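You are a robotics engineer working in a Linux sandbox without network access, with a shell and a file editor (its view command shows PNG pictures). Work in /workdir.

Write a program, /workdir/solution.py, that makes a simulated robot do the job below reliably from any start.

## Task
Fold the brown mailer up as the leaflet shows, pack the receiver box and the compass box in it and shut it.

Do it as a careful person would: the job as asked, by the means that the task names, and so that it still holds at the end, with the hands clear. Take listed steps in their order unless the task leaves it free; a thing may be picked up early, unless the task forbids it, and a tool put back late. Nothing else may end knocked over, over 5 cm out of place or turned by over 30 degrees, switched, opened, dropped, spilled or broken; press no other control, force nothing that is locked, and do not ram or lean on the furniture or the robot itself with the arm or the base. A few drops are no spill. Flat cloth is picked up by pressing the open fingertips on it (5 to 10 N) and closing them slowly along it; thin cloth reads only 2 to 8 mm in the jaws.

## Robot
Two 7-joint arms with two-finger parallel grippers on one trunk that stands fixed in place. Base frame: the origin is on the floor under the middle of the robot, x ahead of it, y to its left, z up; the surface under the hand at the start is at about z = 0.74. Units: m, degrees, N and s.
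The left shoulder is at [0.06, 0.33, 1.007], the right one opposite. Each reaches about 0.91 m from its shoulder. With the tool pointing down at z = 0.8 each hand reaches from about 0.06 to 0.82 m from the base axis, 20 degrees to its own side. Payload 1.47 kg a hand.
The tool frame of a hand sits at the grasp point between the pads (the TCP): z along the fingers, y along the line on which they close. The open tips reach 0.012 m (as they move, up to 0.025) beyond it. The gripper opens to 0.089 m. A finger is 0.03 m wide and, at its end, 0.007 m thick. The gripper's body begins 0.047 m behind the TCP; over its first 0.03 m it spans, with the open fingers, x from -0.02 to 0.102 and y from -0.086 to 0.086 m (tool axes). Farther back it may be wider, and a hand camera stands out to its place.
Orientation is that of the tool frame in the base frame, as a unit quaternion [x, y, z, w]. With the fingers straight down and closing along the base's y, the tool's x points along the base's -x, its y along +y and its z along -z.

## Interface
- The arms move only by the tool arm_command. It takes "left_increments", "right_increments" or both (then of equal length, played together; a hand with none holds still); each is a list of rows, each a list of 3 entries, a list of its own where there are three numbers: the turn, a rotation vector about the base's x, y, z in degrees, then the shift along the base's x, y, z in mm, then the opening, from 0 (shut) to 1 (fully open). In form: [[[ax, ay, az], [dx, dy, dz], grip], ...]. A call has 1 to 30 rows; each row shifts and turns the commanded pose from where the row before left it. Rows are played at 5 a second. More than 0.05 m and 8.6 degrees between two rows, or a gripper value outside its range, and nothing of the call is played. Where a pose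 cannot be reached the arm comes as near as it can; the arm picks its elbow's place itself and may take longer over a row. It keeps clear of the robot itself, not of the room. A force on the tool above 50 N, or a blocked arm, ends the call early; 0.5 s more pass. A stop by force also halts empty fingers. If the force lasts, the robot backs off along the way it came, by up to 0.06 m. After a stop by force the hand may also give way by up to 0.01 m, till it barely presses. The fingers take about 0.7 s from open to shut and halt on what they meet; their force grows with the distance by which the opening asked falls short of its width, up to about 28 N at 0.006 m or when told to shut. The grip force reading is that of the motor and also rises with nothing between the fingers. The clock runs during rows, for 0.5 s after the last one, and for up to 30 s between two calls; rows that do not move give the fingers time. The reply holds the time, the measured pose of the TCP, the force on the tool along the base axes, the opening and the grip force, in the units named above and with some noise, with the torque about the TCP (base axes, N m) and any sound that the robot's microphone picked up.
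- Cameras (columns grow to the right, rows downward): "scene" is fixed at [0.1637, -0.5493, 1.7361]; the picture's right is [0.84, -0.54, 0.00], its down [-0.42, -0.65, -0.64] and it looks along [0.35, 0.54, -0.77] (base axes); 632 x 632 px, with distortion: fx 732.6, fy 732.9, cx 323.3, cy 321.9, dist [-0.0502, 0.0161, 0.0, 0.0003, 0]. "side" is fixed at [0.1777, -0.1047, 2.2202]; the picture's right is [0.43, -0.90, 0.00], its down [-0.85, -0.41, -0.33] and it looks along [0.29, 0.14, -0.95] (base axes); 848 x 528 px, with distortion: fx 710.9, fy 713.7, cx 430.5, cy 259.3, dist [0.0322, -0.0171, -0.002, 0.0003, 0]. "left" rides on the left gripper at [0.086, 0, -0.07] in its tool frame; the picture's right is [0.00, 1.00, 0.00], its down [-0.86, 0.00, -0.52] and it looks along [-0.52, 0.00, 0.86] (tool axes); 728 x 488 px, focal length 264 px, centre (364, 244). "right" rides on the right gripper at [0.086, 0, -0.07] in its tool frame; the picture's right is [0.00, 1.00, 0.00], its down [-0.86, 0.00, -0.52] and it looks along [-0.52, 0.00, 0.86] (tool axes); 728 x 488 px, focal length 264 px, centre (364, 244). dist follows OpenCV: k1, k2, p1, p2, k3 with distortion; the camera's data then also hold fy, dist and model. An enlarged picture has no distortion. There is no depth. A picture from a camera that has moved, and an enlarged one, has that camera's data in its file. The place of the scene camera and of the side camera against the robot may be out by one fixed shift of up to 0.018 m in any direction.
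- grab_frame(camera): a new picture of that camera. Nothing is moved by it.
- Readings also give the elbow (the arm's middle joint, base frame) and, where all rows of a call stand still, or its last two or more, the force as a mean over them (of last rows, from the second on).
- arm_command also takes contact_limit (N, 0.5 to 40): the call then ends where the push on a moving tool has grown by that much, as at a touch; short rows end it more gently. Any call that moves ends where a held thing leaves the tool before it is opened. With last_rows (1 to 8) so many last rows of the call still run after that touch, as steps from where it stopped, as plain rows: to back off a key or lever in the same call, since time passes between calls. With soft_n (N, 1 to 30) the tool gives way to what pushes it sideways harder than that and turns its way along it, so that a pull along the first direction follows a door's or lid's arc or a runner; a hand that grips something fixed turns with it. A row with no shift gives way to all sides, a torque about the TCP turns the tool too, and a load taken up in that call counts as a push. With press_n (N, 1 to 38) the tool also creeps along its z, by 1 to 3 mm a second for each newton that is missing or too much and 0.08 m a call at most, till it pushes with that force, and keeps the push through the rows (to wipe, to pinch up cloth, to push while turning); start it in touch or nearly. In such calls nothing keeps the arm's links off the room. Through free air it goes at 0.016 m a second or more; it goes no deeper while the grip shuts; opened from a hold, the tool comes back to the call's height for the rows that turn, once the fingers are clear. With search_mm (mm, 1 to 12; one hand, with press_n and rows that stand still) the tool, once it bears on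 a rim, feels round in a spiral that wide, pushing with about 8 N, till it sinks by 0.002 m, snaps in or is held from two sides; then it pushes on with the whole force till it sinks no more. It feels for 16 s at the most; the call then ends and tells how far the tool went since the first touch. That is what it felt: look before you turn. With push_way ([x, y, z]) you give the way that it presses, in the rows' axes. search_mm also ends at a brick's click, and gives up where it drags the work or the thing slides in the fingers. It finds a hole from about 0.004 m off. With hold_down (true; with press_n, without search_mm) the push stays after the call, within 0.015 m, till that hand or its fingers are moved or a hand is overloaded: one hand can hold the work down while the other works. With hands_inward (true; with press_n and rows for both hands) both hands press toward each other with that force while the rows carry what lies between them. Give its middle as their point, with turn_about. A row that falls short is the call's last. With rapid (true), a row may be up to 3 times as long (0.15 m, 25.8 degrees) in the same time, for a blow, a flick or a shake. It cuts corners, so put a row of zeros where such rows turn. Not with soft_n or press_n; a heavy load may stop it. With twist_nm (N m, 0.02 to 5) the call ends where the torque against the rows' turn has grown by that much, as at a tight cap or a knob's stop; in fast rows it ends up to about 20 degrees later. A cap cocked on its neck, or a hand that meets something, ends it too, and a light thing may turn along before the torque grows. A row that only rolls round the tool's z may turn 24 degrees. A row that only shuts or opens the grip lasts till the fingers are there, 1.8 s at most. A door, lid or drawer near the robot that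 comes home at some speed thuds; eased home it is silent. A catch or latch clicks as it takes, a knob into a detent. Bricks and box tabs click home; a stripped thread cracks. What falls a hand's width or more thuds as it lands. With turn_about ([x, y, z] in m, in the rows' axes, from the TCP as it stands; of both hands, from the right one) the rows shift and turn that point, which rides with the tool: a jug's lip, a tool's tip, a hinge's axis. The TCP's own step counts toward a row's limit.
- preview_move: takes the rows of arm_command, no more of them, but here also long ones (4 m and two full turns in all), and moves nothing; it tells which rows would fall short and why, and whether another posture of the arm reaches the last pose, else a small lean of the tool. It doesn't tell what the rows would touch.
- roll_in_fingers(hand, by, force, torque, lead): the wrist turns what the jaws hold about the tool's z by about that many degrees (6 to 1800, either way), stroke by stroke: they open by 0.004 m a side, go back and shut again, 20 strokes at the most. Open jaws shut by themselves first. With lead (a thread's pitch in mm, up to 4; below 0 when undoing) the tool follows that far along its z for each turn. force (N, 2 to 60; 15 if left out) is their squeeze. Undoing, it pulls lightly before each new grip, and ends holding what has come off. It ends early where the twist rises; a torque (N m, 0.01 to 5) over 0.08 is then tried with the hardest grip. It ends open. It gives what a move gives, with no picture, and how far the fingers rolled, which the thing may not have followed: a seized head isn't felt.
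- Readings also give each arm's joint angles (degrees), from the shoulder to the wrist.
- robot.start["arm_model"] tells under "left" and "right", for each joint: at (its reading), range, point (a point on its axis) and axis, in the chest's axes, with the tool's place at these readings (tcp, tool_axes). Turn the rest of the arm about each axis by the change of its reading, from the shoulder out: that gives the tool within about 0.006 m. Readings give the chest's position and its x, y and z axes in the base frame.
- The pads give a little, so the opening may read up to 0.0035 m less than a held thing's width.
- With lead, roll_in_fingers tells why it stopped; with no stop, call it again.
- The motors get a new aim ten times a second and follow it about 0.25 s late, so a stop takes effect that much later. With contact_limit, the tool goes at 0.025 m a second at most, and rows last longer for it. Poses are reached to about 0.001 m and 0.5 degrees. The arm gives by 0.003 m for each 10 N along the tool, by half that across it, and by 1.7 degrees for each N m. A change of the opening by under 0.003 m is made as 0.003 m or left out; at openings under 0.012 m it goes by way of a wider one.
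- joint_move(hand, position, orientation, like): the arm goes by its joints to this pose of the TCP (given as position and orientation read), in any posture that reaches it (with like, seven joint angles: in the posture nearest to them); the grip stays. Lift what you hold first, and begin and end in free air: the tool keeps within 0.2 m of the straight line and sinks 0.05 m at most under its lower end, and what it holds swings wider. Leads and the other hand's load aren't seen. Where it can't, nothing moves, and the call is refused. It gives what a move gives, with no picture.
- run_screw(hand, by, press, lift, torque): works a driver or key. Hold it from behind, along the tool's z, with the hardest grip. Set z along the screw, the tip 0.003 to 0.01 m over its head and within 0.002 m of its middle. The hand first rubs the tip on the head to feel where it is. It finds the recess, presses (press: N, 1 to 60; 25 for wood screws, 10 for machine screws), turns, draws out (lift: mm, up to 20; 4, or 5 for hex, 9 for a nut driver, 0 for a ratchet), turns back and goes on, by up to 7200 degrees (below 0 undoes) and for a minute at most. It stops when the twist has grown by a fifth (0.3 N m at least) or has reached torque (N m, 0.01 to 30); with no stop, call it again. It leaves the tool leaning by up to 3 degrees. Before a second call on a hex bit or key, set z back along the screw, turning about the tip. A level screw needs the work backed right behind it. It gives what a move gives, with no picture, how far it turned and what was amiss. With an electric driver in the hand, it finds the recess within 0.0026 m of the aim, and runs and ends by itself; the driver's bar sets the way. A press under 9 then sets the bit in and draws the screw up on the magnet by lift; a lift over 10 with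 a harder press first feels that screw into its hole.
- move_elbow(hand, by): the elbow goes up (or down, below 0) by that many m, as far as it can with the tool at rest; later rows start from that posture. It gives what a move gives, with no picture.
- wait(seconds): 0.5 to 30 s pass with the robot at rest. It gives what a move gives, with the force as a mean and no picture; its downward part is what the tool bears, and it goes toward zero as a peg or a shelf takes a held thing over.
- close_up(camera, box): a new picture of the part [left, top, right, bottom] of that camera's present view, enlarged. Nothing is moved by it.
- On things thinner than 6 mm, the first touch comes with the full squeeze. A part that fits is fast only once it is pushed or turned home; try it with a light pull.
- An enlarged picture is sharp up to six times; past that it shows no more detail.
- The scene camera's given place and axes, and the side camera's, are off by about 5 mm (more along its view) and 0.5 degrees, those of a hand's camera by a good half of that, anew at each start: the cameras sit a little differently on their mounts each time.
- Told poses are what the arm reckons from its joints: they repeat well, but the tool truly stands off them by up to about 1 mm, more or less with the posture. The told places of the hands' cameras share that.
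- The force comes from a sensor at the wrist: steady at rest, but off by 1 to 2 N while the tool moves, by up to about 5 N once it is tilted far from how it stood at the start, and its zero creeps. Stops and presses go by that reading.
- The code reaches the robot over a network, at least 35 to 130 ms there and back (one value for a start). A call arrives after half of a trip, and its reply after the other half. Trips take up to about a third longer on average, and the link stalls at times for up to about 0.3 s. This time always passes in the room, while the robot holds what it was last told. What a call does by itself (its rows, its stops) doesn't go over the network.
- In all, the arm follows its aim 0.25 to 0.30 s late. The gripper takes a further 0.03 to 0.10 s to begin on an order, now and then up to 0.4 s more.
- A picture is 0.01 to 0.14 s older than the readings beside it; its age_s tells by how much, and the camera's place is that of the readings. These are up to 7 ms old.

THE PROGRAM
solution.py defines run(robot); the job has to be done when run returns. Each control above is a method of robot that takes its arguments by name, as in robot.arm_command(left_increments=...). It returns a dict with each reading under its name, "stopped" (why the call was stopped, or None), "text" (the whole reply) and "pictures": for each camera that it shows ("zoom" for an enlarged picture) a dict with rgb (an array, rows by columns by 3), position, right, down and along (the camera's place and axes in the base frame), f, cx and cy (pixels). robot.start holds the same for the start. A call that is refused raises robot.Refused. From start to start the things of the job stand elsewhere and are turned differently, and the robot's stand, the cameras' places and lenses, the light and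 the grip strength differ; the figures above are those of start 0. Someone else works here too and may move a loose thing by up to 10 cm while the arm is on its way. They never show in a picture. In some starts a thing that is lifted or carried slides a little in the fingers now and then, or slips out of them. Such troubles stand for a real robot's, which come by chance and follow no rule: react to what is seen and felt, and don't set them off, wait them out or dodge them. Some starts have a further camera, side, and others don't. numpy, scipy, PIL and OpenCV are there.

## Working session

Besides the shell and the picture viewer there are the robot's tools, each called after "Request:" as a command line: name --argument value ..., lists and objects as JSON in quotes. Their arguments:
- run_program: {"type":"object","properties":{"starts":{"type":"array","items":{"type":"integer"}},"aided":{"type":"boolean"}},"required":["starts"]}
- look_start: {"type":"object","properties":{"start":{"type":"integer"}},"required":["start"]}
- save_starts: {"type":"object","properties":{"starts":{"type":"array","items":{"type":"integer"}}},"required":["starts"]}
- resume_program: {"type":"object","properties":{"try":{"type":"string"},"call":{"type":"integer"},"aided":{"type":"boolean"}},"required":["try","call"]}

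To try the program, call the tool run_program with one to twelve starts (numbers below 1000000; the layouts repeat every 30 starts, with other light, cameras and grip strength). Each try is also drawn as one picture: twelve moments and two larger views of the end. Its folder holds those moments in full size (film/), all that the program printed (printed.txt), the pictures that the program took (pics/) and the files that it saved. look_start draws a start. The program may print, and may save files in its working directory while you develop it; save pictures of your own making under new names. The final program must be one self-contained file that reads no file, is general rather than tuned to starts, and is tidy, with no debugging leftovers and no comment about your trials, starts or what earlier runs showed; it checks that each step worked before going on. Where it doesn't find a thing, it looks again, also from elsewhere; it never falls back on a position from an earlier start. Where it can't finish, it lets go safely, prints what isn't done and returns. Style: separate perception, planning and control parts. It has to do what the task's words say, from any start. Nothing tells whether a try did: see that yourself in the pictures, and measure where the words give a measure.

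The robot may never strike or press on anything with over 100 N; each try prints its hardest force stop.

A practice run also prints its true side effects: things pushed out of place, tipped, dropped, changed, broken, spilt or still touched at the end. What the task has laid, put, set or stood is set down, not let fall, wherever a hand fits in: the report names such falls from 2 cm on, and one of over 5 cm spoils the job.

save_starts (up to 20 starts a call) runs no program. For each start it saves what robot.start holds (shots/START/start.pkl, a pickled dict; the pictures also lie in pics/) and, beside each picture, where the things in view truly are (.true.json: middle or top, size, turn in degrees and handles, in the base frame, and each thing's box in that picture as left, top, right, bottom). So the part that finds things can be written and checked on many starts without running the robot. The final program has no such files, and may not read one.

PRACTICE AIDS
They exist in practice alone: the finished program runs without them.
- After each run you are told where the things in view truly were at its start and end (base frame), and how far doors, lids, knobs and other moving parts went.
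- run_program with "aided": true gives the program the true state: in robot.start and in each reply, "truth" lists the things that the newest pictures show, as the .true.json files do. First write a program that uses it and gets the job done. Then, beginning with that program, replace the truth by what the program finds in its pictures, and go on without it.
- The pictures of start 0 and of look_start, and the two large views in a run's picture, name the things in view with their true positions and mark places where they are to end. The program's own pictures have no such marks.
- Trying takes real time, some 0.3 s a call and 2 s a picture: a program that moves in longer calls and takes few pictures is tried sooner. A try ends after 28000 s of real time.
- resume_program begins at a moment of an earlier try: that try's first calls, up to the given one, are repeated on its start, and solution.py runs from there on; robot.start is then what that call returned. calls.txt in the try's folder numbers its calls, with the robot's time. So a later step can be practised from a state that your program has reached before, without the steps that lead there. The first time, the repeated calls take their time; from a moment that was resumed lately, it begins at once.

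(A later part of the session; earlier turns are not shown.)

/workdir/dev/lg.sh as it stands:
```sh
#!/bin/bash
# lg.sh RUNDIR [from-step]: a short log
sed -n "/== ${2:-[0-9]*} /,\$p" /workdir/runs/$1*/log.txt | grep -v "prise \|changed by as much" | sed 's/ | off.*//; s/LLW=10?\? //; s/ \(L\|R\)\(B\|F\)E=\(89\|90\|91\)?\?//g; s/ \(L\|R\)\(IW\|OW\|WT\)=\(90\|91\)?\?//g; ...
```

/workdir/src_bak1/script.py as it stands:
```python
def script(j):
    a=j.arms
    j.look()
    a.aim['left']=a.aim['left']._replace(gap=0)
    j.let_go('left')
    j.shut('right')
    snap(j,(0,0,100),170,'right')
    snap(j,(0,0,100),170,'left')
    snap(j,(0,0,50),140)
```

Request:
run_program --starts '[1,16,10,13,24,28]' --aided true

```text
start 1: the program ran to its end; ended at 1346 s after 581 calls; force stops 0; side effects: none; picture: runs/058_start1/film.png
truly, at the start (base frame, m): brown mailer middle [0.615, 0.079, 0.741], turned 36.0 degrees; receiver box middle [0.707, 0.41, 0.748], turned 155.0 degrees; brown mailer inside top [0.613, 0.082, 0.743], turned 36.0 degrees; compass box middle [0.685, -0.269, 0.748], turned 154.0 degrees
truly, at the end (base frame, m): brown mailer middle [0.581, 0.003, 0.741], turned -90.0 degrees; receiver box middle [0.579, 0.038, 0.751], turned -1.0 degrees; brown mailer inside top [0.585, 0.003, 0.743], turned -90.0 degrees; compass box middle [0.58, -0.026, 0.751], turned 179.0 degrees; brown mailer right wall top middle [0.58, -0.088, 0.801], turned to 89.3 degrees (shut 90.0, open 0.0); brown mailer right front ear middle [0.548, -0.087, 0.77], turned to 89.5 degrees (shut 90.0, open 0.0); brown mailer right lid wing middle [0.581, -0.08, 0.777], turned to 89.0 degrees (shut 90.0, open 0.0); brown mailer right inner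 wall middle [0.58, -0.084, 0.772], turned to 90.0 degrees (shut 90.0, open 0.0); brown mailer right outer wall middle [0.58, -0.091, 0.771], turned to 89.5 degrees (shut 90.0, open 0.0); brown mailer lid middle [0.581, 0.003, 0.798], turned to 91.1 degrees (shut 90.0, open 0.0); brown mailer front wall middle [0.524, 0.003, 0.771], turned to 89.2 degrees (shut 90.0, open 0.0); brown mailer tuck flap middle [0.527, 0.003, 0.77], turned to 88.4 degrees (shut 90.0, open 0.0); brown mailer right back ear middle [0.611, -0.087, 0.769], turned to 89.5 degrees (shut 90.0, open 0.0); brown mailer back wall middle [0.636, 0.003, 0.771], turned to 91.2 degrees (shut 90.0, open 0.0); brown mailer left wall top middle [0.581, 0.093, 0.801], turned to 86.3 degrees (shut 90.0, open 0.0); brown mailer left lid wing middle [0.581, 0.085, 0.777], turned to 89.0 degrees (shut 90.0, open 0.0)
truly, parts that move: brown mailer lid turns from 90 (shut) to 0 (open) degrees: -0 at the start, -2.5 to 91.2 on the way, 91.1 at the end; brown mailer tuck flap turns from 90 (shut) to 0 (open) degrees: -0 at the start, -0.4 to 111.5 on the way, 88.4 at the end; brown mailer back wall turns from 90 (shut) to 0 (open) degrees: -0 at the start, -0 to 142.1 on the way, 91.2 at the end; brown mailer left lid wing turns from 90 (shut) to 0 (open) degrees: -0 at the start, -21.9 to 143.4 on the way, 89 at the end; brown mailer right lid wing turns from 90 (shut) to 0 (open) degrees: 0 at the start, 0 to 145.6 on the way, 89 at the end; brown mailer left back ear turns from 90 (shut) to 0 (open) degrees: 0 at the start, -12.5 to 149.1 on the way, 89.5 at the end; brown mailer right back ear turns from 90 (shut) to 0 (open) degrees: 0 at the start, -12.6 to 151 on the way, 89.5 at the end; brown mailer left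 outer wall turns from 90 (shut) to 0 (open) degrees: -0 at the start, -0 to 93.7 on the way, 89.5 at the end
real 1656 s, cpu 77

start 16: the program ran to its end; ended at 1354 s after 593 calls; force stops 0; side effects: none; picture: runs/058_start16/film.png
truly, at the start (base frame, m): brown mailer middle [0.535, -0.164, 0.741], turned -19.0 degrees; receiver box middle [0.546, 0.268, 0.748], turned -92.0 degrees; brown mailer inside top [0.536, -0.16, 0.743], turned -19.0 degrees; compass box middle [0.552, -0.41, 0.748], turned -15.0 degrees; brown mailer left lid wing middle [0.493, 0.032, 0.741], turned to 0.0 degrees (shut 90.0, open 0.0); brown mailer left back ear middle [0.454, -0.047, 0.741], turned to 0.0 degrees (shut 90.0, open 0.0); brown mailer lid middle [0.59, -0.003, 0.741], turned to -0.0 degrees (shut 90.0, open 0.0); brown mailer left front ear middle [0.398, -0.207, 0.741], turned to -0.0 degrees (shut 90.0, open 0.0); brown mailer tuck flap middle [0.617, 0.073, 0.741], turned to -0.0 degrees (shut 90.0, open 0.0); brown mailer back wall middle [0.563, -0.083, 0.741], turned to -0.0 degrees (shut 90.0, open 0.0); brown mailer front wall middle [0.507, -0.245, 0.741], turned to 0.0 degrees (shut 90.0, open 0.0); brown mailer left outer wall middle [0.418, -0.124, 0.741], turned to -0.0 degrees (shut 90.0, open 0.0); brown mailer left wall top middle [0.387, -0.113, 0.741], turned to -0.0 degrees (shut 90.0, open 0.0); brown mailer left inner wall middle [0.357, -0.103, 0.741], turned to -0.0 degrees (shut 90.0, open 0.0); brown mailer right lid wing middle [0.689, -0.036, 0.741], turned to 0.0 degrees (shut 90.0, open 0.0); brown mailer right front ear middle [0.616, -0.282, 0.741], turned to -0.0 degrees (shut 90.0, open 0.0)
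truly, at the end (base frame, m): brown mailer middle [0.511, -0.007, 0.741], turned -89.0 degrees; receiver box middle [0.51, 0.027, 0.751], turned -179.0 degrees; brown mailer inside top [0.515, -0.007, 0.743], turned -89.0 degrees; compass box middle [0.512, -0.038, 0.751], turned 0.0 degrees; brown mailer right wall top middle [0.512, -0.097, 0.801], turned to 89.3 degrees (shut 90.0, open 0.0); brown mailer right front ear middle [0.48, -0.098, 0.77], turned to 89.5 degrees (shut 90.0, open 0.0); brown mailer right lid wing middle [0.512, -0.09, 0.777], turned to 89.0 degrees (shut 90.0, open 0.0); brown mailer right inner wall middle [0.512, -0.094, 0.772], turned to 90.0 degrees (shut 90.0, open 0.0); brown mailer right outer wall middle [0.512, -0.101, 0.771], turned to 89.5 degrees (shut 90.0, open 0.0); brown mailer lid middle [0.511, -0.007, 0.798], turned to 91.2 degrees (shut 90.0, open 0.0); brown mailer front wall middle [0.454, -0.008, 0.771], turned to 89.2 degrees (shut 90.0, open 0.0); brown mailer tuck flap middle [0.457, -0.008, 0.77], turned to 88.4 degrees (shut 90.0, open 0.0); brown mailer right back ear middle [0.543, -0.097, 0.769], turned to 89.5 degrees (shut 90.0, open 0.0); brown mailer back wall middle [0.567, -0.006, 0.771], turned to 91.2 degrees (shut 90.0, open 0.0); brown mailer left wall top middle [0.509, 0.083, 0.8], turned to 90.8 degrees (shut 90.0, open 0.0); brown mailer left lid wing middle [0.51, 0.075, 0.777], turned to 89.0 degrees (shut 90.0, open 0.0)
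truly, parts that move: brown mailer left lid wing turns from 90 (shut) to 0 (open) degrees: 0 at the start, -22.6 to 147.3 on the way, 89 at the end; brown mailer left back ear turns from 90 (shut) to 0 (open) degrees: 0 at the start, -13.6 to 150.3 on the way, 89.5 at the end; brown mailer lid turns from 90 (shut) to 0 (open) degrees: -0 at the start, -2.4 to 91.2 on the way, 91.2 at the end; brown mailer left front ear turns from 90 (shut) to 0 (open) degrees: -0 at the start, -14.4 to 152.5 on the way, 89.5 at the end; brown mailer tuck flap turns from 90 (shut) to 0 (open) degrees: -0 at the start, -0 to 112.4 on the way, 88.4 at the end; brown mailer back wall turns from 90 (shut) to 0 (open) degrees: -0 at the start, -0 to 142.6 on the way, 91.2 at the end; brown mailer front wall turns from 90 (shut) to 0 (open) degrees: 0 at the start, 0 to 141.7 on the way, 89.2 at the end; brown mailer left outer wall turns from 90 (shut) to 0 (open) degrees: -0 at the start, -0 to 94.1 on the way, 89.5 at the end
real 1735 s, cpu 85

start 10: the program ran to its end; ended at 1467 s after 669 calls; force stops 1, the hardest at 50 N; side effects: dx compass is still touched; picture: runs/058_start10/film.png
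truly, at the start (base frame, m): brown mailer middle [0.451, -0.001, 0.741], turned -102.0 degrees; receiver box middle [0.549, 0.267, 0.748], turned 141.0 degrees; brown mailer inside top [0.455, -0.002, 0.743], turned -102.0 degrees; compass box middle [0.529, -0.313, 0.748], turned 0.0 degrees; brown mailer left outer wall middle [0.477, 0.119, 0.741], turned to -0.0 degrees (shut 90.0, open 0.0); brown mailer left wall top middle [0.484, 0.151, 0.741], turned to 0.0 degrees (shut 90.0, open 0.0); brown mailer left front ear middle [0.393, 0.129, 0.741], turned to -0.0 degrees (shut 90.0, open 0.0); brown mailer left inner wall middle [0.491, 0.183, 0.741], turned to 0.0 degrees (shut 90.0, open 0.0); brown mailer left back ear middle [0.558, 0.093, 0.741], turned to 0.0 degrees (shut 90.0, open 0.0); brown mailer front wall middle [0.367, 0.017, 0.741], turned to 0.0 degrees (shut 90.0, open 0.0); brown mailer right inner wall middle [0.41, -0.185, 0.741], turned to 0.0 degrees (shut 90.0, open 0.0); brown mailer right wall top middle [0.417, -0.153, 0.741], turned to 0.0 degrees (shut 90.0, open 0.0); brown mailer back wall middle [0.535, -0.019, 0.741], turned to -0.0 degrees (shut 90.0, open 0.0); brown mailer right outer wall middle [0.424, -0.121, 0.741], turned to -0.0 degrees (shut 90.0, open 0.0); brown mailer left lid wing middle [0.64, 0.064, 0.741], turned to 0.0 degrees (shut 90.0, open 0.0); brown mailer right back ear middle [0.509, -0.131, 0.741], turned to 0.0 degrees (shut 90.0, open 0.0)
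truly, at the end (base frame, m): brown mailer middle [0.509, 0.065, 0.741], turned -89.0 degrees; receiver box middle [0.504, 0.128, 0.751], turned 1.0 degrees; brown mailer inside top [0.513, 0.065, 0.743], turned -89.0 degrees; compass box middle [0.507, 0.079, 0.751], turned -179.0 degrees; brown mailer front wall middle [0.452, 0.064, 0.771], turned to 89.5 degrees (shut 90.0, open 0.0); brown mailer back wall middle [0.566, 0.066, 0.771], turned to 89.5 degrees (shut 90.0, open 0.0); brown mailer right inner wall middle [0.511, -0.021, 0.771], turned to 88.6 degrees (shut 90.0, open 0.0); brown mailer right wall top middle [0.511, -0.025, 0.8], turned to 90.7 degrees (shut 90.0, open 0.0); brown mailer right outer wall middle [0.511, -0.028, 0.771], turned to 89.5 degrees (shut 90.0, open 0.0); brown mailer right front ear middle [0.479, -0.025, 0.77], turned to 89.5 degrees (shut 90.0, open 0.0); brown mailer left inner wall middle [0.507, 0.152, 0.772], turned to 91.7 degrees (shut 90.0, open 0.0); brown mailer lid middle [0.566, 0.066, 0.855], turned to 0.0 degrees (shut 90.0, open 0.0); brown mailer right back ear middle [0.542, -0.024, 0.77], turned to 89.5 degrees (shut 90.0, open 0.0); brown mailer left wall top middle [0.507, 0.155, 0.801], turned to 88.3 degrees (shut 90.0, open 0.0); brown mailer left outer wall middle [0.507, 0.159, 0.771], turned to 89.6 degrees (shut 90.0, open 0.0); brown mailer left front ear middle [0.476, 0.155, 0.77], turned to 89.5 degrees (shut 90.0, open 0.0)
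truly, parts that move: brown mailer left outer wall turns from 90 (shut) to 0 (open) degrees: -0 at the start, -0 to 93.7 on the way, 89.6 at the end; brown mailer left wall top turns from 90 (shut) to 0 (open) degrees: 0 at the start, 0 to 98.6 on the way, 88.3 at the end; brown mailer left front ear turns from 90 (shut) to 0 (open) degrees: -0 at the start, -10.9 to 150 on the way, 89.5 at the end; brown mailer left inner wall turns from 90 (shut) to 0 (open) degrees: 0 at the start, -0.1 to 108.6 on the way, 91.7 at the end; brown mailer left back ear turns from 90 (shut) to 0 (open) degrees: 0 at the start, -14.8 to 148.2 on the way, 89.5 at the end; brown mailer front wall turns from 90 (shut) to 0 (open) degrees: 0 at the start, 0 to 140.1 on the way, 89.5 at the end; brown mailer right inner wall turns from 90 (shut) to 0 (open) degrees: 0 at the start, 0 to 108 on the way, 88.6 at the end; brown mailer right wall top turns from 90 (shut) to 0 (open) degrees: 0 at the start, -0.8 to 99.3 on the way, 90.7 at the end
Trying to raise the front wall: the front stands at 0 degrees.
Trying to raise the front wall: the front stands at -0 degrees.
Trying to pack the compass box: the right arm cannot reach.
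Trying to pack the compass box: the compass box does not lie in the mailer.
Trying to pack the compass box: the right jaws shut to 0.0 mm.
Trying to pack the compass box: the right hand was stopped: stopped in row 2 (right hand): the force on the tool passed its limit at 50 N (the readings are from after the stop); the commanded pose is now the measured one.
TROUBLE [669] gave up
real 1788 s, cpu 101

start 13: the program ran to its end; ended at 1145 s after 515 calls; force stops 0; side effects: none; picture: runs/058_start13/film.png
truly, at the start (base frame, m): brown mailer middle [0.511, 0.091, 0.741], turned -18.0 degrees; receiver box middle [0.49, 0.423, 0.748], turned 50.0 degrees; brown mailer inside top [0.512, 0.095, 0.743], turned -18.0 degrees; compass box middle [0.567, -0.186, 0.748], turned -139.0 degrees; brown mailer front wall middle [0.484, 0.01, 0.741], turned to 0.0 degrees (shut 90.0, open 0.0); brown mailer right front ear middle [0.593, -0.025, 0.741], turned to -0.0 degrees (shut 90.0, open 0.0); brown mailer left front ear middle [0.375, 0.047, 0.741], turned to -0.0 degrees (shut 90.0, open 0.0); brown mailer left back ear middle [0.428, 0.208, 0.741], turned to 0.0 degrees (shut 90.0, open 0.0); brown mailer left lid wing middle [0.465, 0.286, 0.741], turned to 0.0 degrees (shut 90.0, open 0.0); brown mailer left wall top middle [0.362, 0.14, 0.741], turned to -0.0 degrees (shut 90.0, open 0.0); brown mailer left outer wall middle [0.394, 0.13, 0.741], turned to -0.0 degrees (shut 90.0, open 0.0); brown mailer left inner wall middle [0.332, 0.15, 0.741], turned to -0.0 degrees (shut 90.0, open 0.0); brown mailer right outer wall middle [0.628, 0.053, 0.741], turned to -0.0 degrees (shut 90.0, open 0.0); brown mailer right wall top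 middle [0.659, 0.043, 0.741], turned to 0.0 degrees (shut 90.0, open 0.0); brown mailer back wall middle [0.537, 0.173, 0.741], turned to -0.0 degrees (shut 90.0, open 0.0); brown mailer lid middle [0.564, 0.254, 0.741], turned to -0.0 degrees (shut 90.0, open 0.0)
truly, at the end (base frame, m): brown mailer middle [0.45, 0.067, 0.741], turned -129.0 degrees; receiver box middle [0.469, 0.091, 0.751], turned -38.0 degrees; brown mailer inside top [0.453, 0.065, 0.743], turned -129.0 degrees; compass box middle [0.686, -0.182, 0.748], turned -140.0 degrees; brown mailer right lid wing middle [0.426, -0.047, 0.856], turned to 1.0 degrees (shut 90.0, open 0.0); brown mailer tuck flap middle [0.49, 0.035, 0.936], turned to 0.0 degrees (shut 90.0, open 0.0); brown mailer lid middle [0.492, 0.033, 0.855], turned to 1.3 degrees (shut 90.0, open 0.0); brown mailer right wall top middle [0.393, -0.003, 0.801], turned to 89.7 degrees (shut 90.0, open 0.0); brown mailer right outer wall middle [0.391, -0.005, 0.771], turned to 89.5 degrees (shut 90.0, open 0.0); brown mailer right inner wall middle [0.396, 0.0, 0.772], turned to 89.6 degrees (shut 90.0, open 0.0); brown mailer back wall middle [0.494, 0.032, 0.771], turned to 90.7 degrees (shut 90.0, open 0.0); brown mailer right front ear middle [0.369, 0.018, 0.77], turned to 89.5 degrees (shut 90.0, open 0.0); brown mailer left front ear middle [0.483, 0.157, 0.77], turned to 89.5 degrees (shut 90.0, open 0.0); brown mailer left wall top middle [0.507, 0.137, 0.801], turned to 88.4 degrees (shut 90.0, open 0.0); brown mailer left lid wing middle [0.555, 0.115, 0.856], turned to 9.3 degrees (shut 90.0, open 0.0); brown mailer left outer wall middle [0.509, 0.14, 0.771], turned to 89.5 degrees (shut 90.0, open 0.0)
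truly, parts that move: brown mailer front wall turns from 90 (shut) to 0 (open) degrees: 0 at the start, 0 to 142 on the way, 89.5 at the end; brown mailer right front ear turns from 90 (shut) to 0 (open) degrees: -0 at the start, -14.8 to 151.8 on the way, 89.5 at the end; brown mailer left front ear turns from 90 (shut) to 0 (open) degrees: -0 at the start, -14.8 to 150.2 on the way, 89.5 at the end; brown mailer left back ear turns from 90 (shut) to 0 (open) degrees: 0 at the start, -13.3 to 150.2 on the way, 89.5 at the end; brown mailer left lid wing turns from 90 (shut) to 0 (open) degrees: 0 at the start, 0 to 18.3 on the way, 9.3 at the end; brown mailer left wall top turns from 90 (shut) to 0 (open) degrees: -0 at the start, -0 to 98.2 on the way, 88.4 at the end; brown mailer left outer wall turns from 90 (shut) to 0 (open) degrees: -0 at the start, -0 to 93.6 on the way, 89.5 at the end; brown mailer left inner wall turns from 90 (shut) to 0 (open) degrees: -0 at the start, -0 to 109.4 on the way, 90.9 at the end
Trying to pack the compass box: the box met something on its way down.
Trying to pack the compass box: the mailer was not found.
Trying to pack the compass box: the mailer was not found.
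Trying to pack the compass box: the mailer was not found.
TROUBLE [514] gave up
real 1354 s, cpu 93

start 24: the program ran to its end; ended at 1677 s after 738 calls; force stops 0; side effects: none; picture: runs/058_start24/film.png
truly, at the start (base frame, m): brown mailer middle [0.497, -0.132, 0.741], turned 29.0 degrees; receiver box middle [0.531, 0.217, 0.748], turned -127.0 degrees; brown mailer inside top [0.495, -0.129, 0.743], turned 29.0 degrees; compass box middle [0.487, -0.403, 0.748], turned -155.0 degrees; brown mailer tuck flap middle [0.377, 0.089, 0.741], turned to -0.0 degrees (shut 90.0, open 0.0); brown mailer lid middle [0.416, 0.018, 0.741], turned to -0.0 degrees (shut 90.0, open 0.0); brown mailer left front ear middle [0.437, -0.261, 0.741], turned to -0.0 degrees (shut 90.0, open 0.0); brown mailer left lid wing middle [0.324, -0.031, 0.741], turned to 0.0 degrees (shut 90.0, open 0.0); brown mailer right lid wing middle [0.506, 0.068, 0.741], turned to 0.0 degrees (shut 90.0, open 0.0); brown mailer back wall middle [0.456, -0.056, 0.741], turned to -0.0 degrees (shut 90.0, open 0.0); brown mailer left wall top middle [0.36, -0.207, 0.741], turned to -0.0 degrees (shut 90.0, open 0.0); brown mailer left inner wall middle [0.332, -0.222, 0.741], turned to -0.0 degrees (shut 90.0, open 0.0); brown mailer left outer wall middle [0.389, -0.191, 0.741], turned to -0.0 degrees (shut 90.0, open 0.0); brown mailer left back ear middle [0.356, -0.113, 0.741], turned to 0.0 degrees (shut 90.0, open 0.0); brown mailer front wall middle [0.538, -0.207, 0.741], turned to 0.0 degrees (shut 90.0, open 0.0); brown mailer right back ear middle [0.558, -0.003, 0.741], turned to 0.0 degrees (shut 90.0, open 0.0)
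truly, at the end (base frame, m): brown mailer middle [0.509, 0.0, 0.741], turned -91.0 degrees; receiver box middle [0.509, 0.031, 0.751], turned 180.0 degrees; brown mailer inside top [0.513, 0.0, 0.743], turned -91.0 degrees; compass box middle [0.51, -0.029, 0.751], turned -1.0 degrees; brown mailer right wall top middle [0.508, -0.09, 0.801], turned to 90.0 degrees (shut 90.0, open 0.0); brown mailer right front ear middle [0.476, -0.089, 0.77], turned to 89.5 degrees (shut 90.0, open 0.0); brown mailer right lid wing middle [0.508, -0.082, 0.777], turned to 89.0 degrees (shut 90.0, open 0.0); brown mailer right outer wall middle [0.508, -0.093, 0.771], turned to 89.5 degrees (shut 90.0, open 0.0); brown mailer right inner wall middle [0.508, -0.086, 0.772], turned to 89.3 degrees (shut 90.0, open 0.0); brown mailer lid middle [0.51, 0.0, 0.798], turned to 91.5 degrees (shut 90.0, open 0.0); brown mailer front wall middle [0.452, 0.001, 0.771], turned to 89.4 degrees (shut 90.0, open 0.0); brown mailer tuck flap middle [0.455, 0.001, 0.77], turned to 88.1 degrees (shut 90.0, open 0.0); brown mailer right back ear middle [0.539, -0.09, 0.769], turned to 89.5 degrees (shut 90.0, open 0.0); brown mailer back wall middle [0.565, -0.001, 0.771], turned to 90.9 degrees (shut 90.0, open 0.0); brown mailer left wall top middle [0.51, 0.09, 0.801], turned to 88.5 degrees (shut 90.0, open 0.0); brown mailer left lid wing middle [0.511, 0.083, 0.777], turned to 89.0 degrees (shut 90.0, open 0.0)
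truly, parts that move: brown mailer tuck flap turns from 90 (shut) to 0 (open) degrees: -0 at the start, -0.4 to 114.4 on the way, 88.1 at the end; brown mailer lid turns from 90 (shut) to 0 (open) degrees: -0 at the start, -2.6 to 91.5 on the way, 91.5 at the end; brown mailer left front ear turns from 90 (shut) to 0 (open) degrees: -0 at the start, -10.9 to 152.4 on the way, 89.5 at the end; brown mailer left lid wing turns from 90 (shut) to 0 (open) degrees: 0 at the start, -22.8 to 146.3 on the way, 89 at the end; brown mailer right lid wing turns from 90 (shut) to 0 (open) degrees: 0 at the start, 0 to 149.1 on the way, 89 at the end; brown mailer back wall turns from 90 (shut) to 0 (open) degrees: -0 at the start, -0 to 142.9 on the way, 90.9 at the end; brown mailer left wall top turns from 90 (shut) to 0 (open) degrees: -0 at the start, -0 to 98.4 on the way, 88.5 at the end; brown mailer left inner wall turns from 90 (shut) to 0 (open) degrees: -0 at the start, -0 to 109.5 on the way, 90.8 at the end
Trying to find the things: the blank and both boxes were not found.
Trying to find the things: the blank and both boxes were not found.
Trying to pack the compass box: the compass box slipped out.
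Trying to shut the lid: the lid stands at 84 degrees.
Trying to shut the lid: the lid stands at 84 degrees.
real 2185 s, cpu 147

start 28: the program ran to its end; ended at 1549 s after 655 calls; force stops 0; side effects: none; picture: runs/058_start28/film.png
truly, at the start (base frame, m): brown mailer middle [0.548, -0.045, 0.741], turned -112.0 degrees; receiver box middle [0.64, 0.268, 0.748], turned -14.0 degrees; brown mailer inside top [0.552, -0.046, 0.743], turned -112.0 degrees; compass box middle [0.669, -0.378, 0.748], turned -64.0 degrees; brown mailer left inner wall middle [0.617, 0.13, 0.741], turned to 0.0 degrees (shut 90.0, open 0.0); brown mailer left wall top middle [0.606, 0.1, 0.741], turned to 0.0 degrees (shut 90.0, open 0.0); brown mailer left front ear middle [0.512, 0.093, 0.741], turned to -0.0 degrees (shut 90.0, open 0.0); brown mailer left outer wall middle [0.593, 0.069, 0.741], turned to -0.0 degrees (shut 90.0, open 0.0); brown mailer left back ear middle [0.669, 0.031, 0.741], turned to 0.0 degrees (shut 90.0, open 0.0); brown mailer front wall middle [0.468, -0.013, 0.741], turned to 0.0 degrees (shut 90.0, open 0.0); brown mailer left lid wing middle [0.745, -0.012, 0.741], turned to 0.0 degrees (shut 90.0, open 0.0); brown mailer back wall middle [0.628, -0.077, 0.741], turned to -0.0 degrees (shut 90.0, open 0.0); brown mailer lid middle [0.706, -0.108, 0.741], turned to -0.0 degrees (shut 90.0, open 0.0)
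truly, at the end (base frame, m): brown mailer middle [0.521, 0.0, 0.741], turned -91.0 degrees; receiver box middle [0.519, 0.034, 0.751], turned 179.0 degrees; brown mailer inside top [0.525, 0.0, 0.743], turned -91.0 degrees; compass box middle [0.519, -0.031, 0.751], turned -1.0 degrees; brown mailer right wall top middle [0.519, -0.09, 0.801], turned to 90.0 degrees (shut 90.0, open 0.0); brown mailer right front ear middle [0.487, -0.09, 0.77], turned to 89.5 degrees (shut 90.0, open 0.0); brown mailer right lid wing middle [0.52, -0.082, 0.777], turned to 89.0 degrees (shut 90.0, open 0.0); brown mailer right outer wall middle [0.519, -0.094, 0.771], turned to 89.5 degrees (shut 90.0, open 0.0); brown mailer right inner wall middle [0.519, -0.086, 0.772], turned to 89.3 degrees (shut 90.0, open 0.0); brown mailer lid middle [0.521, 0.0, 0.798], turned to 91.5 degrees (shut 90.0, open 0.0); brown mailer front wall middle [0.464, 0.001, 0.771], turned to 89.4 degrees (shut 90.0, open 0.0); brown mailer tuck flap middle [0.467, 0.001, 0.77], turned to 88.1 degrees (shut 90.0, open 0.0); brown mailer right back ear middle [0.55, -0.091, 0.769], turned to 89.5 degrees (shut 90.0, open 0.0); brown mailer back wall middle [0.577, -0.001, 0.771], turned to 90.9 degrees (shut 90.0, open 0.0); brown mailer left wall top middle [0.522, 0.09, 0.801], turned to 89.0 degrees (shut 90.0, open 0.0); brown mailer left lid wing middle [0.523, 0.082, 0.777], turned to 89.0 degrees (shut 90.0, open 0.0)
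truly, parts that move: brown mailer left inner wall turns from 90 (shut) to 0 (open) degrees: 0 at the start, 0 to 108.5 on the way, 90.3 at the end; brown mailer left wall top turns from 90 (shut) to 0 (open) degrees: 0 at the start, 0 to 98.9 on the way, 89 at the end; brown mailer left front ear turns from 90 (shut) to 0 (open) degrees: -0 at the start, -14 to 150.4 on the way, 89.5 at the end; brown mailer left outer wall turns from 90 (shut) to 0 (open) degrees: -0 at the start, -0 to 94 on the way, 89.5 at the end; brown mailer left back ear turns from 90 (shut) to 0 (open) degrees: 0 at the start, -13.3 to 149.3 on the way, 89.5 at the end; brown mailer front wall turns from 90 (shut) to 0 (open) degrees: 0 at the start, 0 to 141.6 on the way, 89.4 at the end; brown mailer left lid wing turns from 90 (shut) to 0 (open) degrees: 0 at the start, -22.9 to 146.2 on the way, 89 at the end; brown mailer back wall turns from 90 (shut) to 0 (open) degrees: -0 at the start, -0 to 142.5 on the way, 90.9 at the end
Trying to shut the lid: the lid stands at 84 degrees.
Trying to shut the lid: the lid stands at 84 degrees.
real 1923 s, cpu 89
```

```bash
cd /workdir; echo "### 10"; dev/lg.sh 058_start10 13 150 | head -24; echo "### 13"; dev/lg.sh 058_start13 13 150 | head -20; echo "### 24"; head -14 runs/058_start24/log.txt | cut -c1-150; echo '### 10 prise'; grep "prise \|TROUBLE" runs/058_start10/log.txt | head -16 | cut -c1-125
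```

```text
### 10
== 13 pack the receiver box [511]
[522 t1194] look | 510.2 49.0 -90.2 n211 s0.94 err [0. -0.2] 0.2 left back=90 lid=-1 LW=9 RW=1 || BW=90 FW=90 LLW=9 LWT=89 RIW=89?
[527 t1201] receiver | 659.8 395.6 -38.7 n47 s0.75 err [0.1 1.8] -0.3
[530 t1206] receiver | 659.6 396.0 -38.0 n33 s0.69 err [0.5 1.7] -1.0
[533 t1214] picked receiver |l e[-0.2 0.1 0.2] F[-0.1 -0.4 -0.6] g44.5/0 | BW=90 FW=90? LLW=9 LWT=89 RIW=89?
[538 t1228] set down |l e[0. 0. 0.] F[-0.3 -0.1 -0.2] g44.5/0 | BW=90 FW=90 LLW=9 LWT=89 RIW=89
[546 t1242] receiver | 508.7 80.5 -180.1 n48 s1.00 err [-0.3 -0.5] 0.1
== 14 pack the compass box [546]
[554 t1254] look | 510.3 48.8 -90.6 n224 s0.93 err [-0.2 -0.3] 0.6 right back=91 lid=-1 LW=9 RW=0 || BW=90 FW=90 LLW=9? LWT=89 RIW=89
[559 t1262] compass | 531.4 -313.6 -89.9 n31 s0.74 err [-0.6 -2.4] 89.9
[562 t1267] compass | 531.6 -314.3 -90.3 n21 s0.50 err [-1.3 -2.6] -89.7
[565 t1272] compass | 527.6 -314.5 -180.6 n30 s0.58 err [-1.4 -1.6] 0.6
[565 t1272] TROUBLE the right arm cannot reach |l e[0.5 -0.4 0. ] F[-0.2 -0.6 -1. ] g0.0/0 |r e[-0. 0.4 0.1] F[-0.4 0.2 0.5] g0.0/0 | BW=90? FW=90? LL
[571 t1282] look | 510.1 48.5 -90.6 n221 s0.95 err [-0.5 -0.1] 0.6 right back=91 lid=-1 LW=9 RW=0 || BW=90 FW=90 LLW=9? LWT=89 RIW=89
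[576 t1289] look | 510.1 48.8 -90.6 n236 s0.96 err [-0.2 -0.1] 0.6 right back=91 lid=-1 LW=9 RW=0 || BW=90 FW=90 LLW=9? LWT=89 RIW=89
[581 t1297] compass | 527.2 -313.6 -180.2 n37 s0.71 err [-1.8 -0.6] 0.2
[584 t1302] compass | 528.6 -314.3 -180.6 n26 s0.62 err [-0.4 -1.3] 0.6
[587 t1310] picked compass |r e[-0. -1.1 -0.1] F[-0. 0.1 0.4] g52.0/0 | BW=90? FW=90? LLW=9 LWT=89 RIW=89
[592 t1324] set down |r e[0. 0. 0.] F[-0.5 0.4 0.5] g52.0/0 | BW=90 FW=90 LLW=9? LWT=89 RIW=89
[600 t1339] compass | 501.6 16.1 -180.7 n19 s0.44 err [-2.4 -1.9] -0.3
[600 t1339] TROUBLE the compass box does not lie in the mailer |l e[0.5 -0.3 0. ] F[-0.2 -0.4 -1. ] g0.0/0 |r e[0.6 -0.1 -0.4] F[-0.5 0.1 0.4] g0.0/0 
[608 t1352] look | 510.3 48.8 -90.5 n222 s0.94 err [-0.2 -0.3] 0.5 right back=91 lid=-1 LW=9 RW=0 || BW=90 FW=90 LLW=9? LWT=89 RIW=89
[613 t1358] look | 510.3 48.8 -90.5 n236 s0.94 err [-0.2 -0.4] 0.5 right back=91 lid=-1 LW=9 RW=0 || BW=90 FW=90 LLW=9? LWT=89 RIW=89
[618 t1365] compass | 419.2 -313.6 -90.2 n0 s0.00 err [-331.9 83.8] 89.2
### 13
== 13 pack the receiver box [399]
[410 t939] look | 510.8 -2.3 -90.3 n210 s0.91 err [-1.2 -0.8] 0.3 left back=90 lid=-1 LW=9 RW=1 || BW=90 FW=90 LLW=9 LWT=88
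[415 t947] receiver | 489.9 423.1 49.8 n48 s0.76 err [0. -0.1] 0.2
[418 t953] receiver | 490.5 422.1 50.1 n48 s1.00 err [0.4 0.9] -0.1
[421 t961] picked receiver |l e[-0.5 -0.7 0.2] F[0.3 -0.3 0.3] g44.4/0 | BW=90? FW=90? LLW=9 LWT=88
[426 t973] set down |l e[0. 0. 0.] F[0.9 -0.2 0.7] g44.4/0 | BW=90 FW=90 LLW=9 LWT=88
[434 t987] receiver | 509.7 28.7 -180.5 n47 s0.98 err [0.7 -1.2] 0.5
== 14 pack the compass box [434]
[442 t999] look | 510.9 -1.3 -90.7 n224 s0.95 err [-0.3 -0.9] 0.7 right back=90 lid=-0 LW=10 RW=0 || BW=90 FW=90 LLW=9? LWT=88
[447 t1007] compass | 686.2 -182.4 39.6 n42 s0.67 err [2.4 -1.4] 0.4
[452 t1016] compass | 688.7 -182.5 40.1 n32 s0.76 err [0.6 0.2] -0.1
[455 t1024] picked compass |r e[1.6 -0. 0.2] F[0.4 -0.1 -0.2] g52.0/0 | BW=90 FW=90 LLW=9 LWT=88?
 MOVED [457] receiver box [0.509, 0.03, 0.751] [0.459, 0.019, 0.751] -39.0
 MOVED [459] receiver box [0.459, 0.019, 0.751] [0.47, 0.087, 0.751] -39.0
[460 t1034] set down |r e[0. 0. 0.] F[0.1 0.3 -0.8] g52.0/0 | BW=91 FW=90 LLW=9 LWT=88
[460 t1034] TROUBLE the box met something on its way down |l e[0.2 -0.1 0.1] F[0.6 -0.1 0.4] g0.0/0 |r e[0. 0. 0.] F[0.1 0.3 -0.8] g52.0/0 | BW=91 FW=
[472 t1067] look | 519.0 12.1 -99.0 n2 s0.01 err [-43.5 -76.7] -30.0 right back=106 lid=-1 LW=10 RW=0 || BW=91 FW=90 LLW=9 LWT=88
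[472 t1067] look | 465.5 26.7 -39.6 n28 s0.13 err [-37.6 21.2] -89.4 right back=94 lid=-1 LW=9 RW=0 || BW=91 FW=90 LLW=9 LWT=88
[477 t1077] look | 516.3 -4.3 -90.4 n2 s0.01 err [-70.9 -66.8] -38.6 right back=106 lid=-1 LW=10 RW=0 || BW=91 FW=90 LLW=9 LWT=88
[477 t1077] look | 411.4 81.0 -96.0 n60 s0.31 err [9.9 39.8] -33.0 right back=77 lid=1 LW=16 RW=14 || BW=91 FW=90 LLW=9 LWT=88
### 24
== 0 find the things [0]
[8 t14] survey | 496.7 -134.8 28.7 n526 s0.92 | 529.7 216.3 53.1 n71 s0.61 | 459.2 411.6 90.3 n16 s0.18 err [1.6 2.3] 0.3
[14 t24] survey | 496.5 -135.1 28.7 n1040 s0.91 | 529.4 216.2 53.3 n136 s0.64 | 487.2 409.0 -0.4 n28 s0.14 err [2.  2.5] 0.3
[20 t36] survey | 496.5 -135.2 28.7 n1436 s0.88 | 529.3 216.1 53.6 n175 s0.58 | 567.6 468.3 -182.6 n37 s0.13 err [1.9 2.5] 0.3
[20 t36] TROUBLE the blank and both boxes were not found
[28 t60] survey | 496.4 -134.8 28.7 n529 s0.92 | 529.2 216.1 53.6 n66 s0.59 | 457.3 411.5 -90.1 n13 s0.15 err [1.8 2.1] 0.3
[34 t68] survey | 496.3 -135.1 28.7 n1033 s0.89 | 529.1 215.8 53.3 n133 s0.60 | 488.8 408.8 -1.0 n31 s0.16 err [2.1 2.4] 0.3
[40 t83] survey | 496.3 -135.1 28.7 n1428 s0.87 | 529.1 215.8 53.8 n171 s0.56 | 566.7 444.9 3.3 n34 s0.12 err [2.1 2.4] 0.3
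[40 t83] TROUBLE the blank and both boxes were not found
[48 t105] survey | 496.8 -134.6 28.7 n519 s0.90 | 529.7 216.7 53.1 n65 s0.58 | 487.0 -409.1 25.1 n54 s0.64 err [1.4 2.2] 0.3
[62 t134] calibrated | 497.6 -131.7 28.6 n1435 s0.96 err [-0.6  0. ] 0.4
== 1 move the receiver box out of the way [62]
[66 t143] receiver | 530.3 218.1 53.2 n48 s0.76 err [-0.4 -1.2] -0.2
[69 t148] receiver | 531.0 216.5 53.3 n48 s1.00 err [0.4 0.4] -0.3
### 10 prise
[63 t130] prise -7.0 0.5 |r e[ 0.1 -0.1  0.3] F[ 0.5 -0.3  2.1] g0.0/0 |l e[ 1.8  7.3 16.1] F[ 0.  -1.9 29.2] g0.0/0 |  | off
[64 t131] prise -7.0 1.4 |r e[ 0.1 -0.1  1.2] F[ 1.  -0.2  4.5] g0.0/0 |l e[ 1.8  7.3 16.1] F[-0.1 -2.  29.1] g0.0/0 |  | off
[66 t134] prise 1.0 1.1 |r e[ 0.1 -0.5  1.3] F[-0.  -1.7  2.9] g0.0/0 |l e[ 1.8  9.2 16.9] F[ 1.4  2.4 28.7] g0.0/0 |  | off 
[68 t137] prise 6.0 1.7 |r e[ 0.  -4.7  1.6] F[ 3.2 -8.   7.3] g0.0/0 |l e[ 1.  10.2 18. ] F[ 0.6  2.9 29.8] g0.0/0 |  | off 
[70 t140] prise 10.3 0.7 |r e[-0.2 -8.2  0.5] F[  2.2 -12.2   6.6] g0.0/0 |l e[ 0.8 12.2 18.5] F[ 0.7  5.3 30.6] g0.0/0 |  | 
[72 t143] prise 12.7 -0.3 |r e[ -0.1 -10.3  -0.5] F[  1.4 -14.1   5.2] g0.0/0 |l e[ 0.4 13.4 18.7] F[ 1.3  8.1 29.3] g0.0/0 |
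[73 t145] prise 14.0 -0.3 |r e[ -0.3 -11.3  -3. ] F[ -1.3 -14.8  -0.3] g0.0/0 |l e[ 0.4 13.4 18.7] F[ 1.6  8.2 29.3] g0.0/0 |
[74 t147] prise 14.8 -0.3 |r e[ 0.5  0.  -0.2] F[ 0.2 -0.4 -0.1] g0.0/0 |l e[ 0.4 13.4 18.7] F[ 1.3  7.3 29.7] g0.0/0 |  | of
[75 t149] prise 18.8 -0.3 |r e[ 0.1 -0.  -0.2] F[ 0.1 -0.1 -0.3] g0.0/0 |l e[ 0.4 13.3 18.7] F[ 1.3  7.1 29.7] g0.0/0 |  | of
[76 t152] prise 22.8 -0.3 |r e[-0.  -0.3 -0.3] F[-0.2 -0.2 -0.1] g0.0/0 |l e[ 0.4 13.3 18.7] F[ 1.3  7.  29.8] g0.0/0 |  | of
[84 t166] TROUBLE the front stands at 0 degrees |l e[-0.2  9.7 16.1] F[-0.2  3.4 26.5] g0.0/0 |r e[ 0.2 -0.3  0.6] F[-0.5 -0.
[122 t244] prise -7.0 0.5 |r e[0.1 0.5 0.5] F[ 0.7 -0.   3.1] g0.0/0 |l e[ 2.2  6.9 15.1] F[ 0.9  1.1 25.8] g0.0/0 |  | off [
[123 t245] prise -7.0 0.9 |r e[0.1 0.5 0.9] F[ 1.9 -0.5  5. ] g0.0/0 |l e[ 2.2  6.9 15.1] F[ 0.9  1.1 25.8] g0.0/0 |  | off [
[125 t248] prise 1.0 0.5 |r e[ 0.1 -0.2  0.4] F[-0.7 -2.2  2.9] g0.0/0 |l e[ 1.8  7.4 17.4] F[-0.7 -0.6 31.9] g0.0/0 |  | off
[127 t251] prise 5.9 0.9 |r e[ 0.2 -4.5  0.7] F[ 1.  -7.5  5.4] g0.0/0 |l e[ 2.1  9.9 17. ] F[ 2.   4.3 27.4] g0.0/0 |  | off
[129 t254] prise 10.5 0.2 |r e[ 0.1 -8.4  0. ] F[  1.3 -12.7   6.5] g0.0/0 |l e[ 1.1 11.1 18.5] F[ 0.3  5.2 30.9] g0.0/0 |  |
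```

```bash
cd /workdir && wc -l src/*.py && cat b.sh && cat src/a_geometry.py
```

```text
  116 src/a_geometry.py
  318 src/b_perception.py
  353 src/c_plan.py
  264 src/d_control.py
  485 src/e_job.py
    0 src/script.py
   81 src/z_dev.py
 1617 total
#!/bin/bash
# builds a development solution.py from src and the script on stdin; with a step file, resumes from it
cd /workdir; cat > src/script.py; cat src/a_geometry.py src/b_*.py src/c_plan.py src/d_control.py src/e_job.py src/z_dev.py src/script.py > solution.py 2>/dev/null
if [ -n "$1" ]; then python3 - "$1" >> solution.py <<'PY'
import sys,zlib,base64,pickle
b=open(sys.argv[1],'rb').read(); print('SAVED =',repr(base64.b64encode(zlib.compress(b)).decode())); print('call',pickle.loads(b)['n'],file=sys.stderr)
PY
fi
python3 -m py_compile solution.py
"""Folds the brown mailer, packs the receiver box and the compass box, and shuts it.

Lengths are in mm, angles in degrees and forces in N. The mailer's own frame lies on the
table under the middle of its base: x along the long side, y toward the lid, z up.
"""
from collections import namedtuple
from functools import partial
from itertools import product

import cv2
import numpy as np
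from scipy.optimize import least_squares
from scipy.spatial.distance import cdist
from scipy.spatial.transform import Rotation

# ======================================================================================
# Geometry
# ======================================================================================

X, Y, UP = np.eye(3)
HANDS = ("left", "right")
SIDE = {"left": -1, "right": 1}
OUTWARD = {"left": Y, "right": -Y}
OTHER = {"left": "right", "right": "left"}
TABLE = 740.0
JAW = 88.9
CAMERA_PLACE, CAMERA_TILT = np.array([86.0, 0, -70]), 31.2

CARD = 3.0
HALF_LENGTH, HALF_WIDTH = 93.2, 56.5
WALL = 59.0
EAR_X, WING_X = 90.0, 82.0
WALL_TOP, INNER_WALL = 6.8, 55.0
LID, TUCK = 109.5, 52.0
LID_CREASE = np.array([0, HALF_WIDTH, CARD / 2 + WALL])

Pose = namedtuple("Pose", "p R gap")


class Trouble(Exception):
    """A step has not worked."""


def sin(a):
    return np.sin(np.radians(a))


def cos(a):
    return np.cos(np.radians(a))


def vec(*v):
    return np.array(v, float)


def unit(v):
    return np.asarray(v, float) / np.linalg.norm(v)


def wrap(a, period=360):
    return (a + period / 2) % period - period / 2


def turn(axis, angle):
    return Rotation.from_rotvec(unit(axis) * angle, degrees=True).as_matrix()


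def turn_between(R0, R1):
    return Rotation.from_matrix(R1 @ R0.T).as_rotvec(degrees=True)


def steps(a, b, size):
    return np.linspace(a, b, int(np.ceil(abs(b - a) / size)) + 1)


def apart(a, b):
    """The most by which two poses differ, in mm or degrees."""
    return max(np.linalg.norm(a.p - b.p), np.linalg.norm(turn_between(a.R, b.R)), abs(a.gap - b.gap))


def shifted(pose, by):
    return pose._replace(p=pose.p + by)


def swung(pose, point, axis, angle):
    """The pose turned about the line through point along axis."""
    R = turn(axis, angle)
    return Pose(point + R @ (pose.p - point), R @ pose.R, pose.gap)


def mirrored(pose, side):
    """A pose planned for the mailer's left side, for the given side."""
    if side < 0:
        return pose
    flip = np.diag([-1.0, 1, 1])
    return Pose(flip @ pose.p, flip @ pose.R @ np.diag([1.0, -1, 1]), pose.gap)


class Place:
    """Where a thing lies, how it is turned, and how high it is over the table."""

    def __init__(self, x, y, yaw, height=0.0):
        self.x, self.y, self.yaw, self.height = float(x), float(y), float(yaw), height
        self.origin, self.R = vec(x, y, TABLE + height), turn(UP, yaw)

    def point(self, p):
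        return self.origin + np.asarray(p, float) @ self.R.T

    def local(self, p):
        return (np.asarray(p, float) - self.origin) @ self.R

    def pose(self, pose):
        return Pose(self.point(pose.p), self.R @ pose.R, pose.gap)

    def moved(self, x, y, yaw=0.0, height=0.0):
        return Place(*self.point((x, y, 0))[:2], self.yaw + yaw, self.height + height)
```

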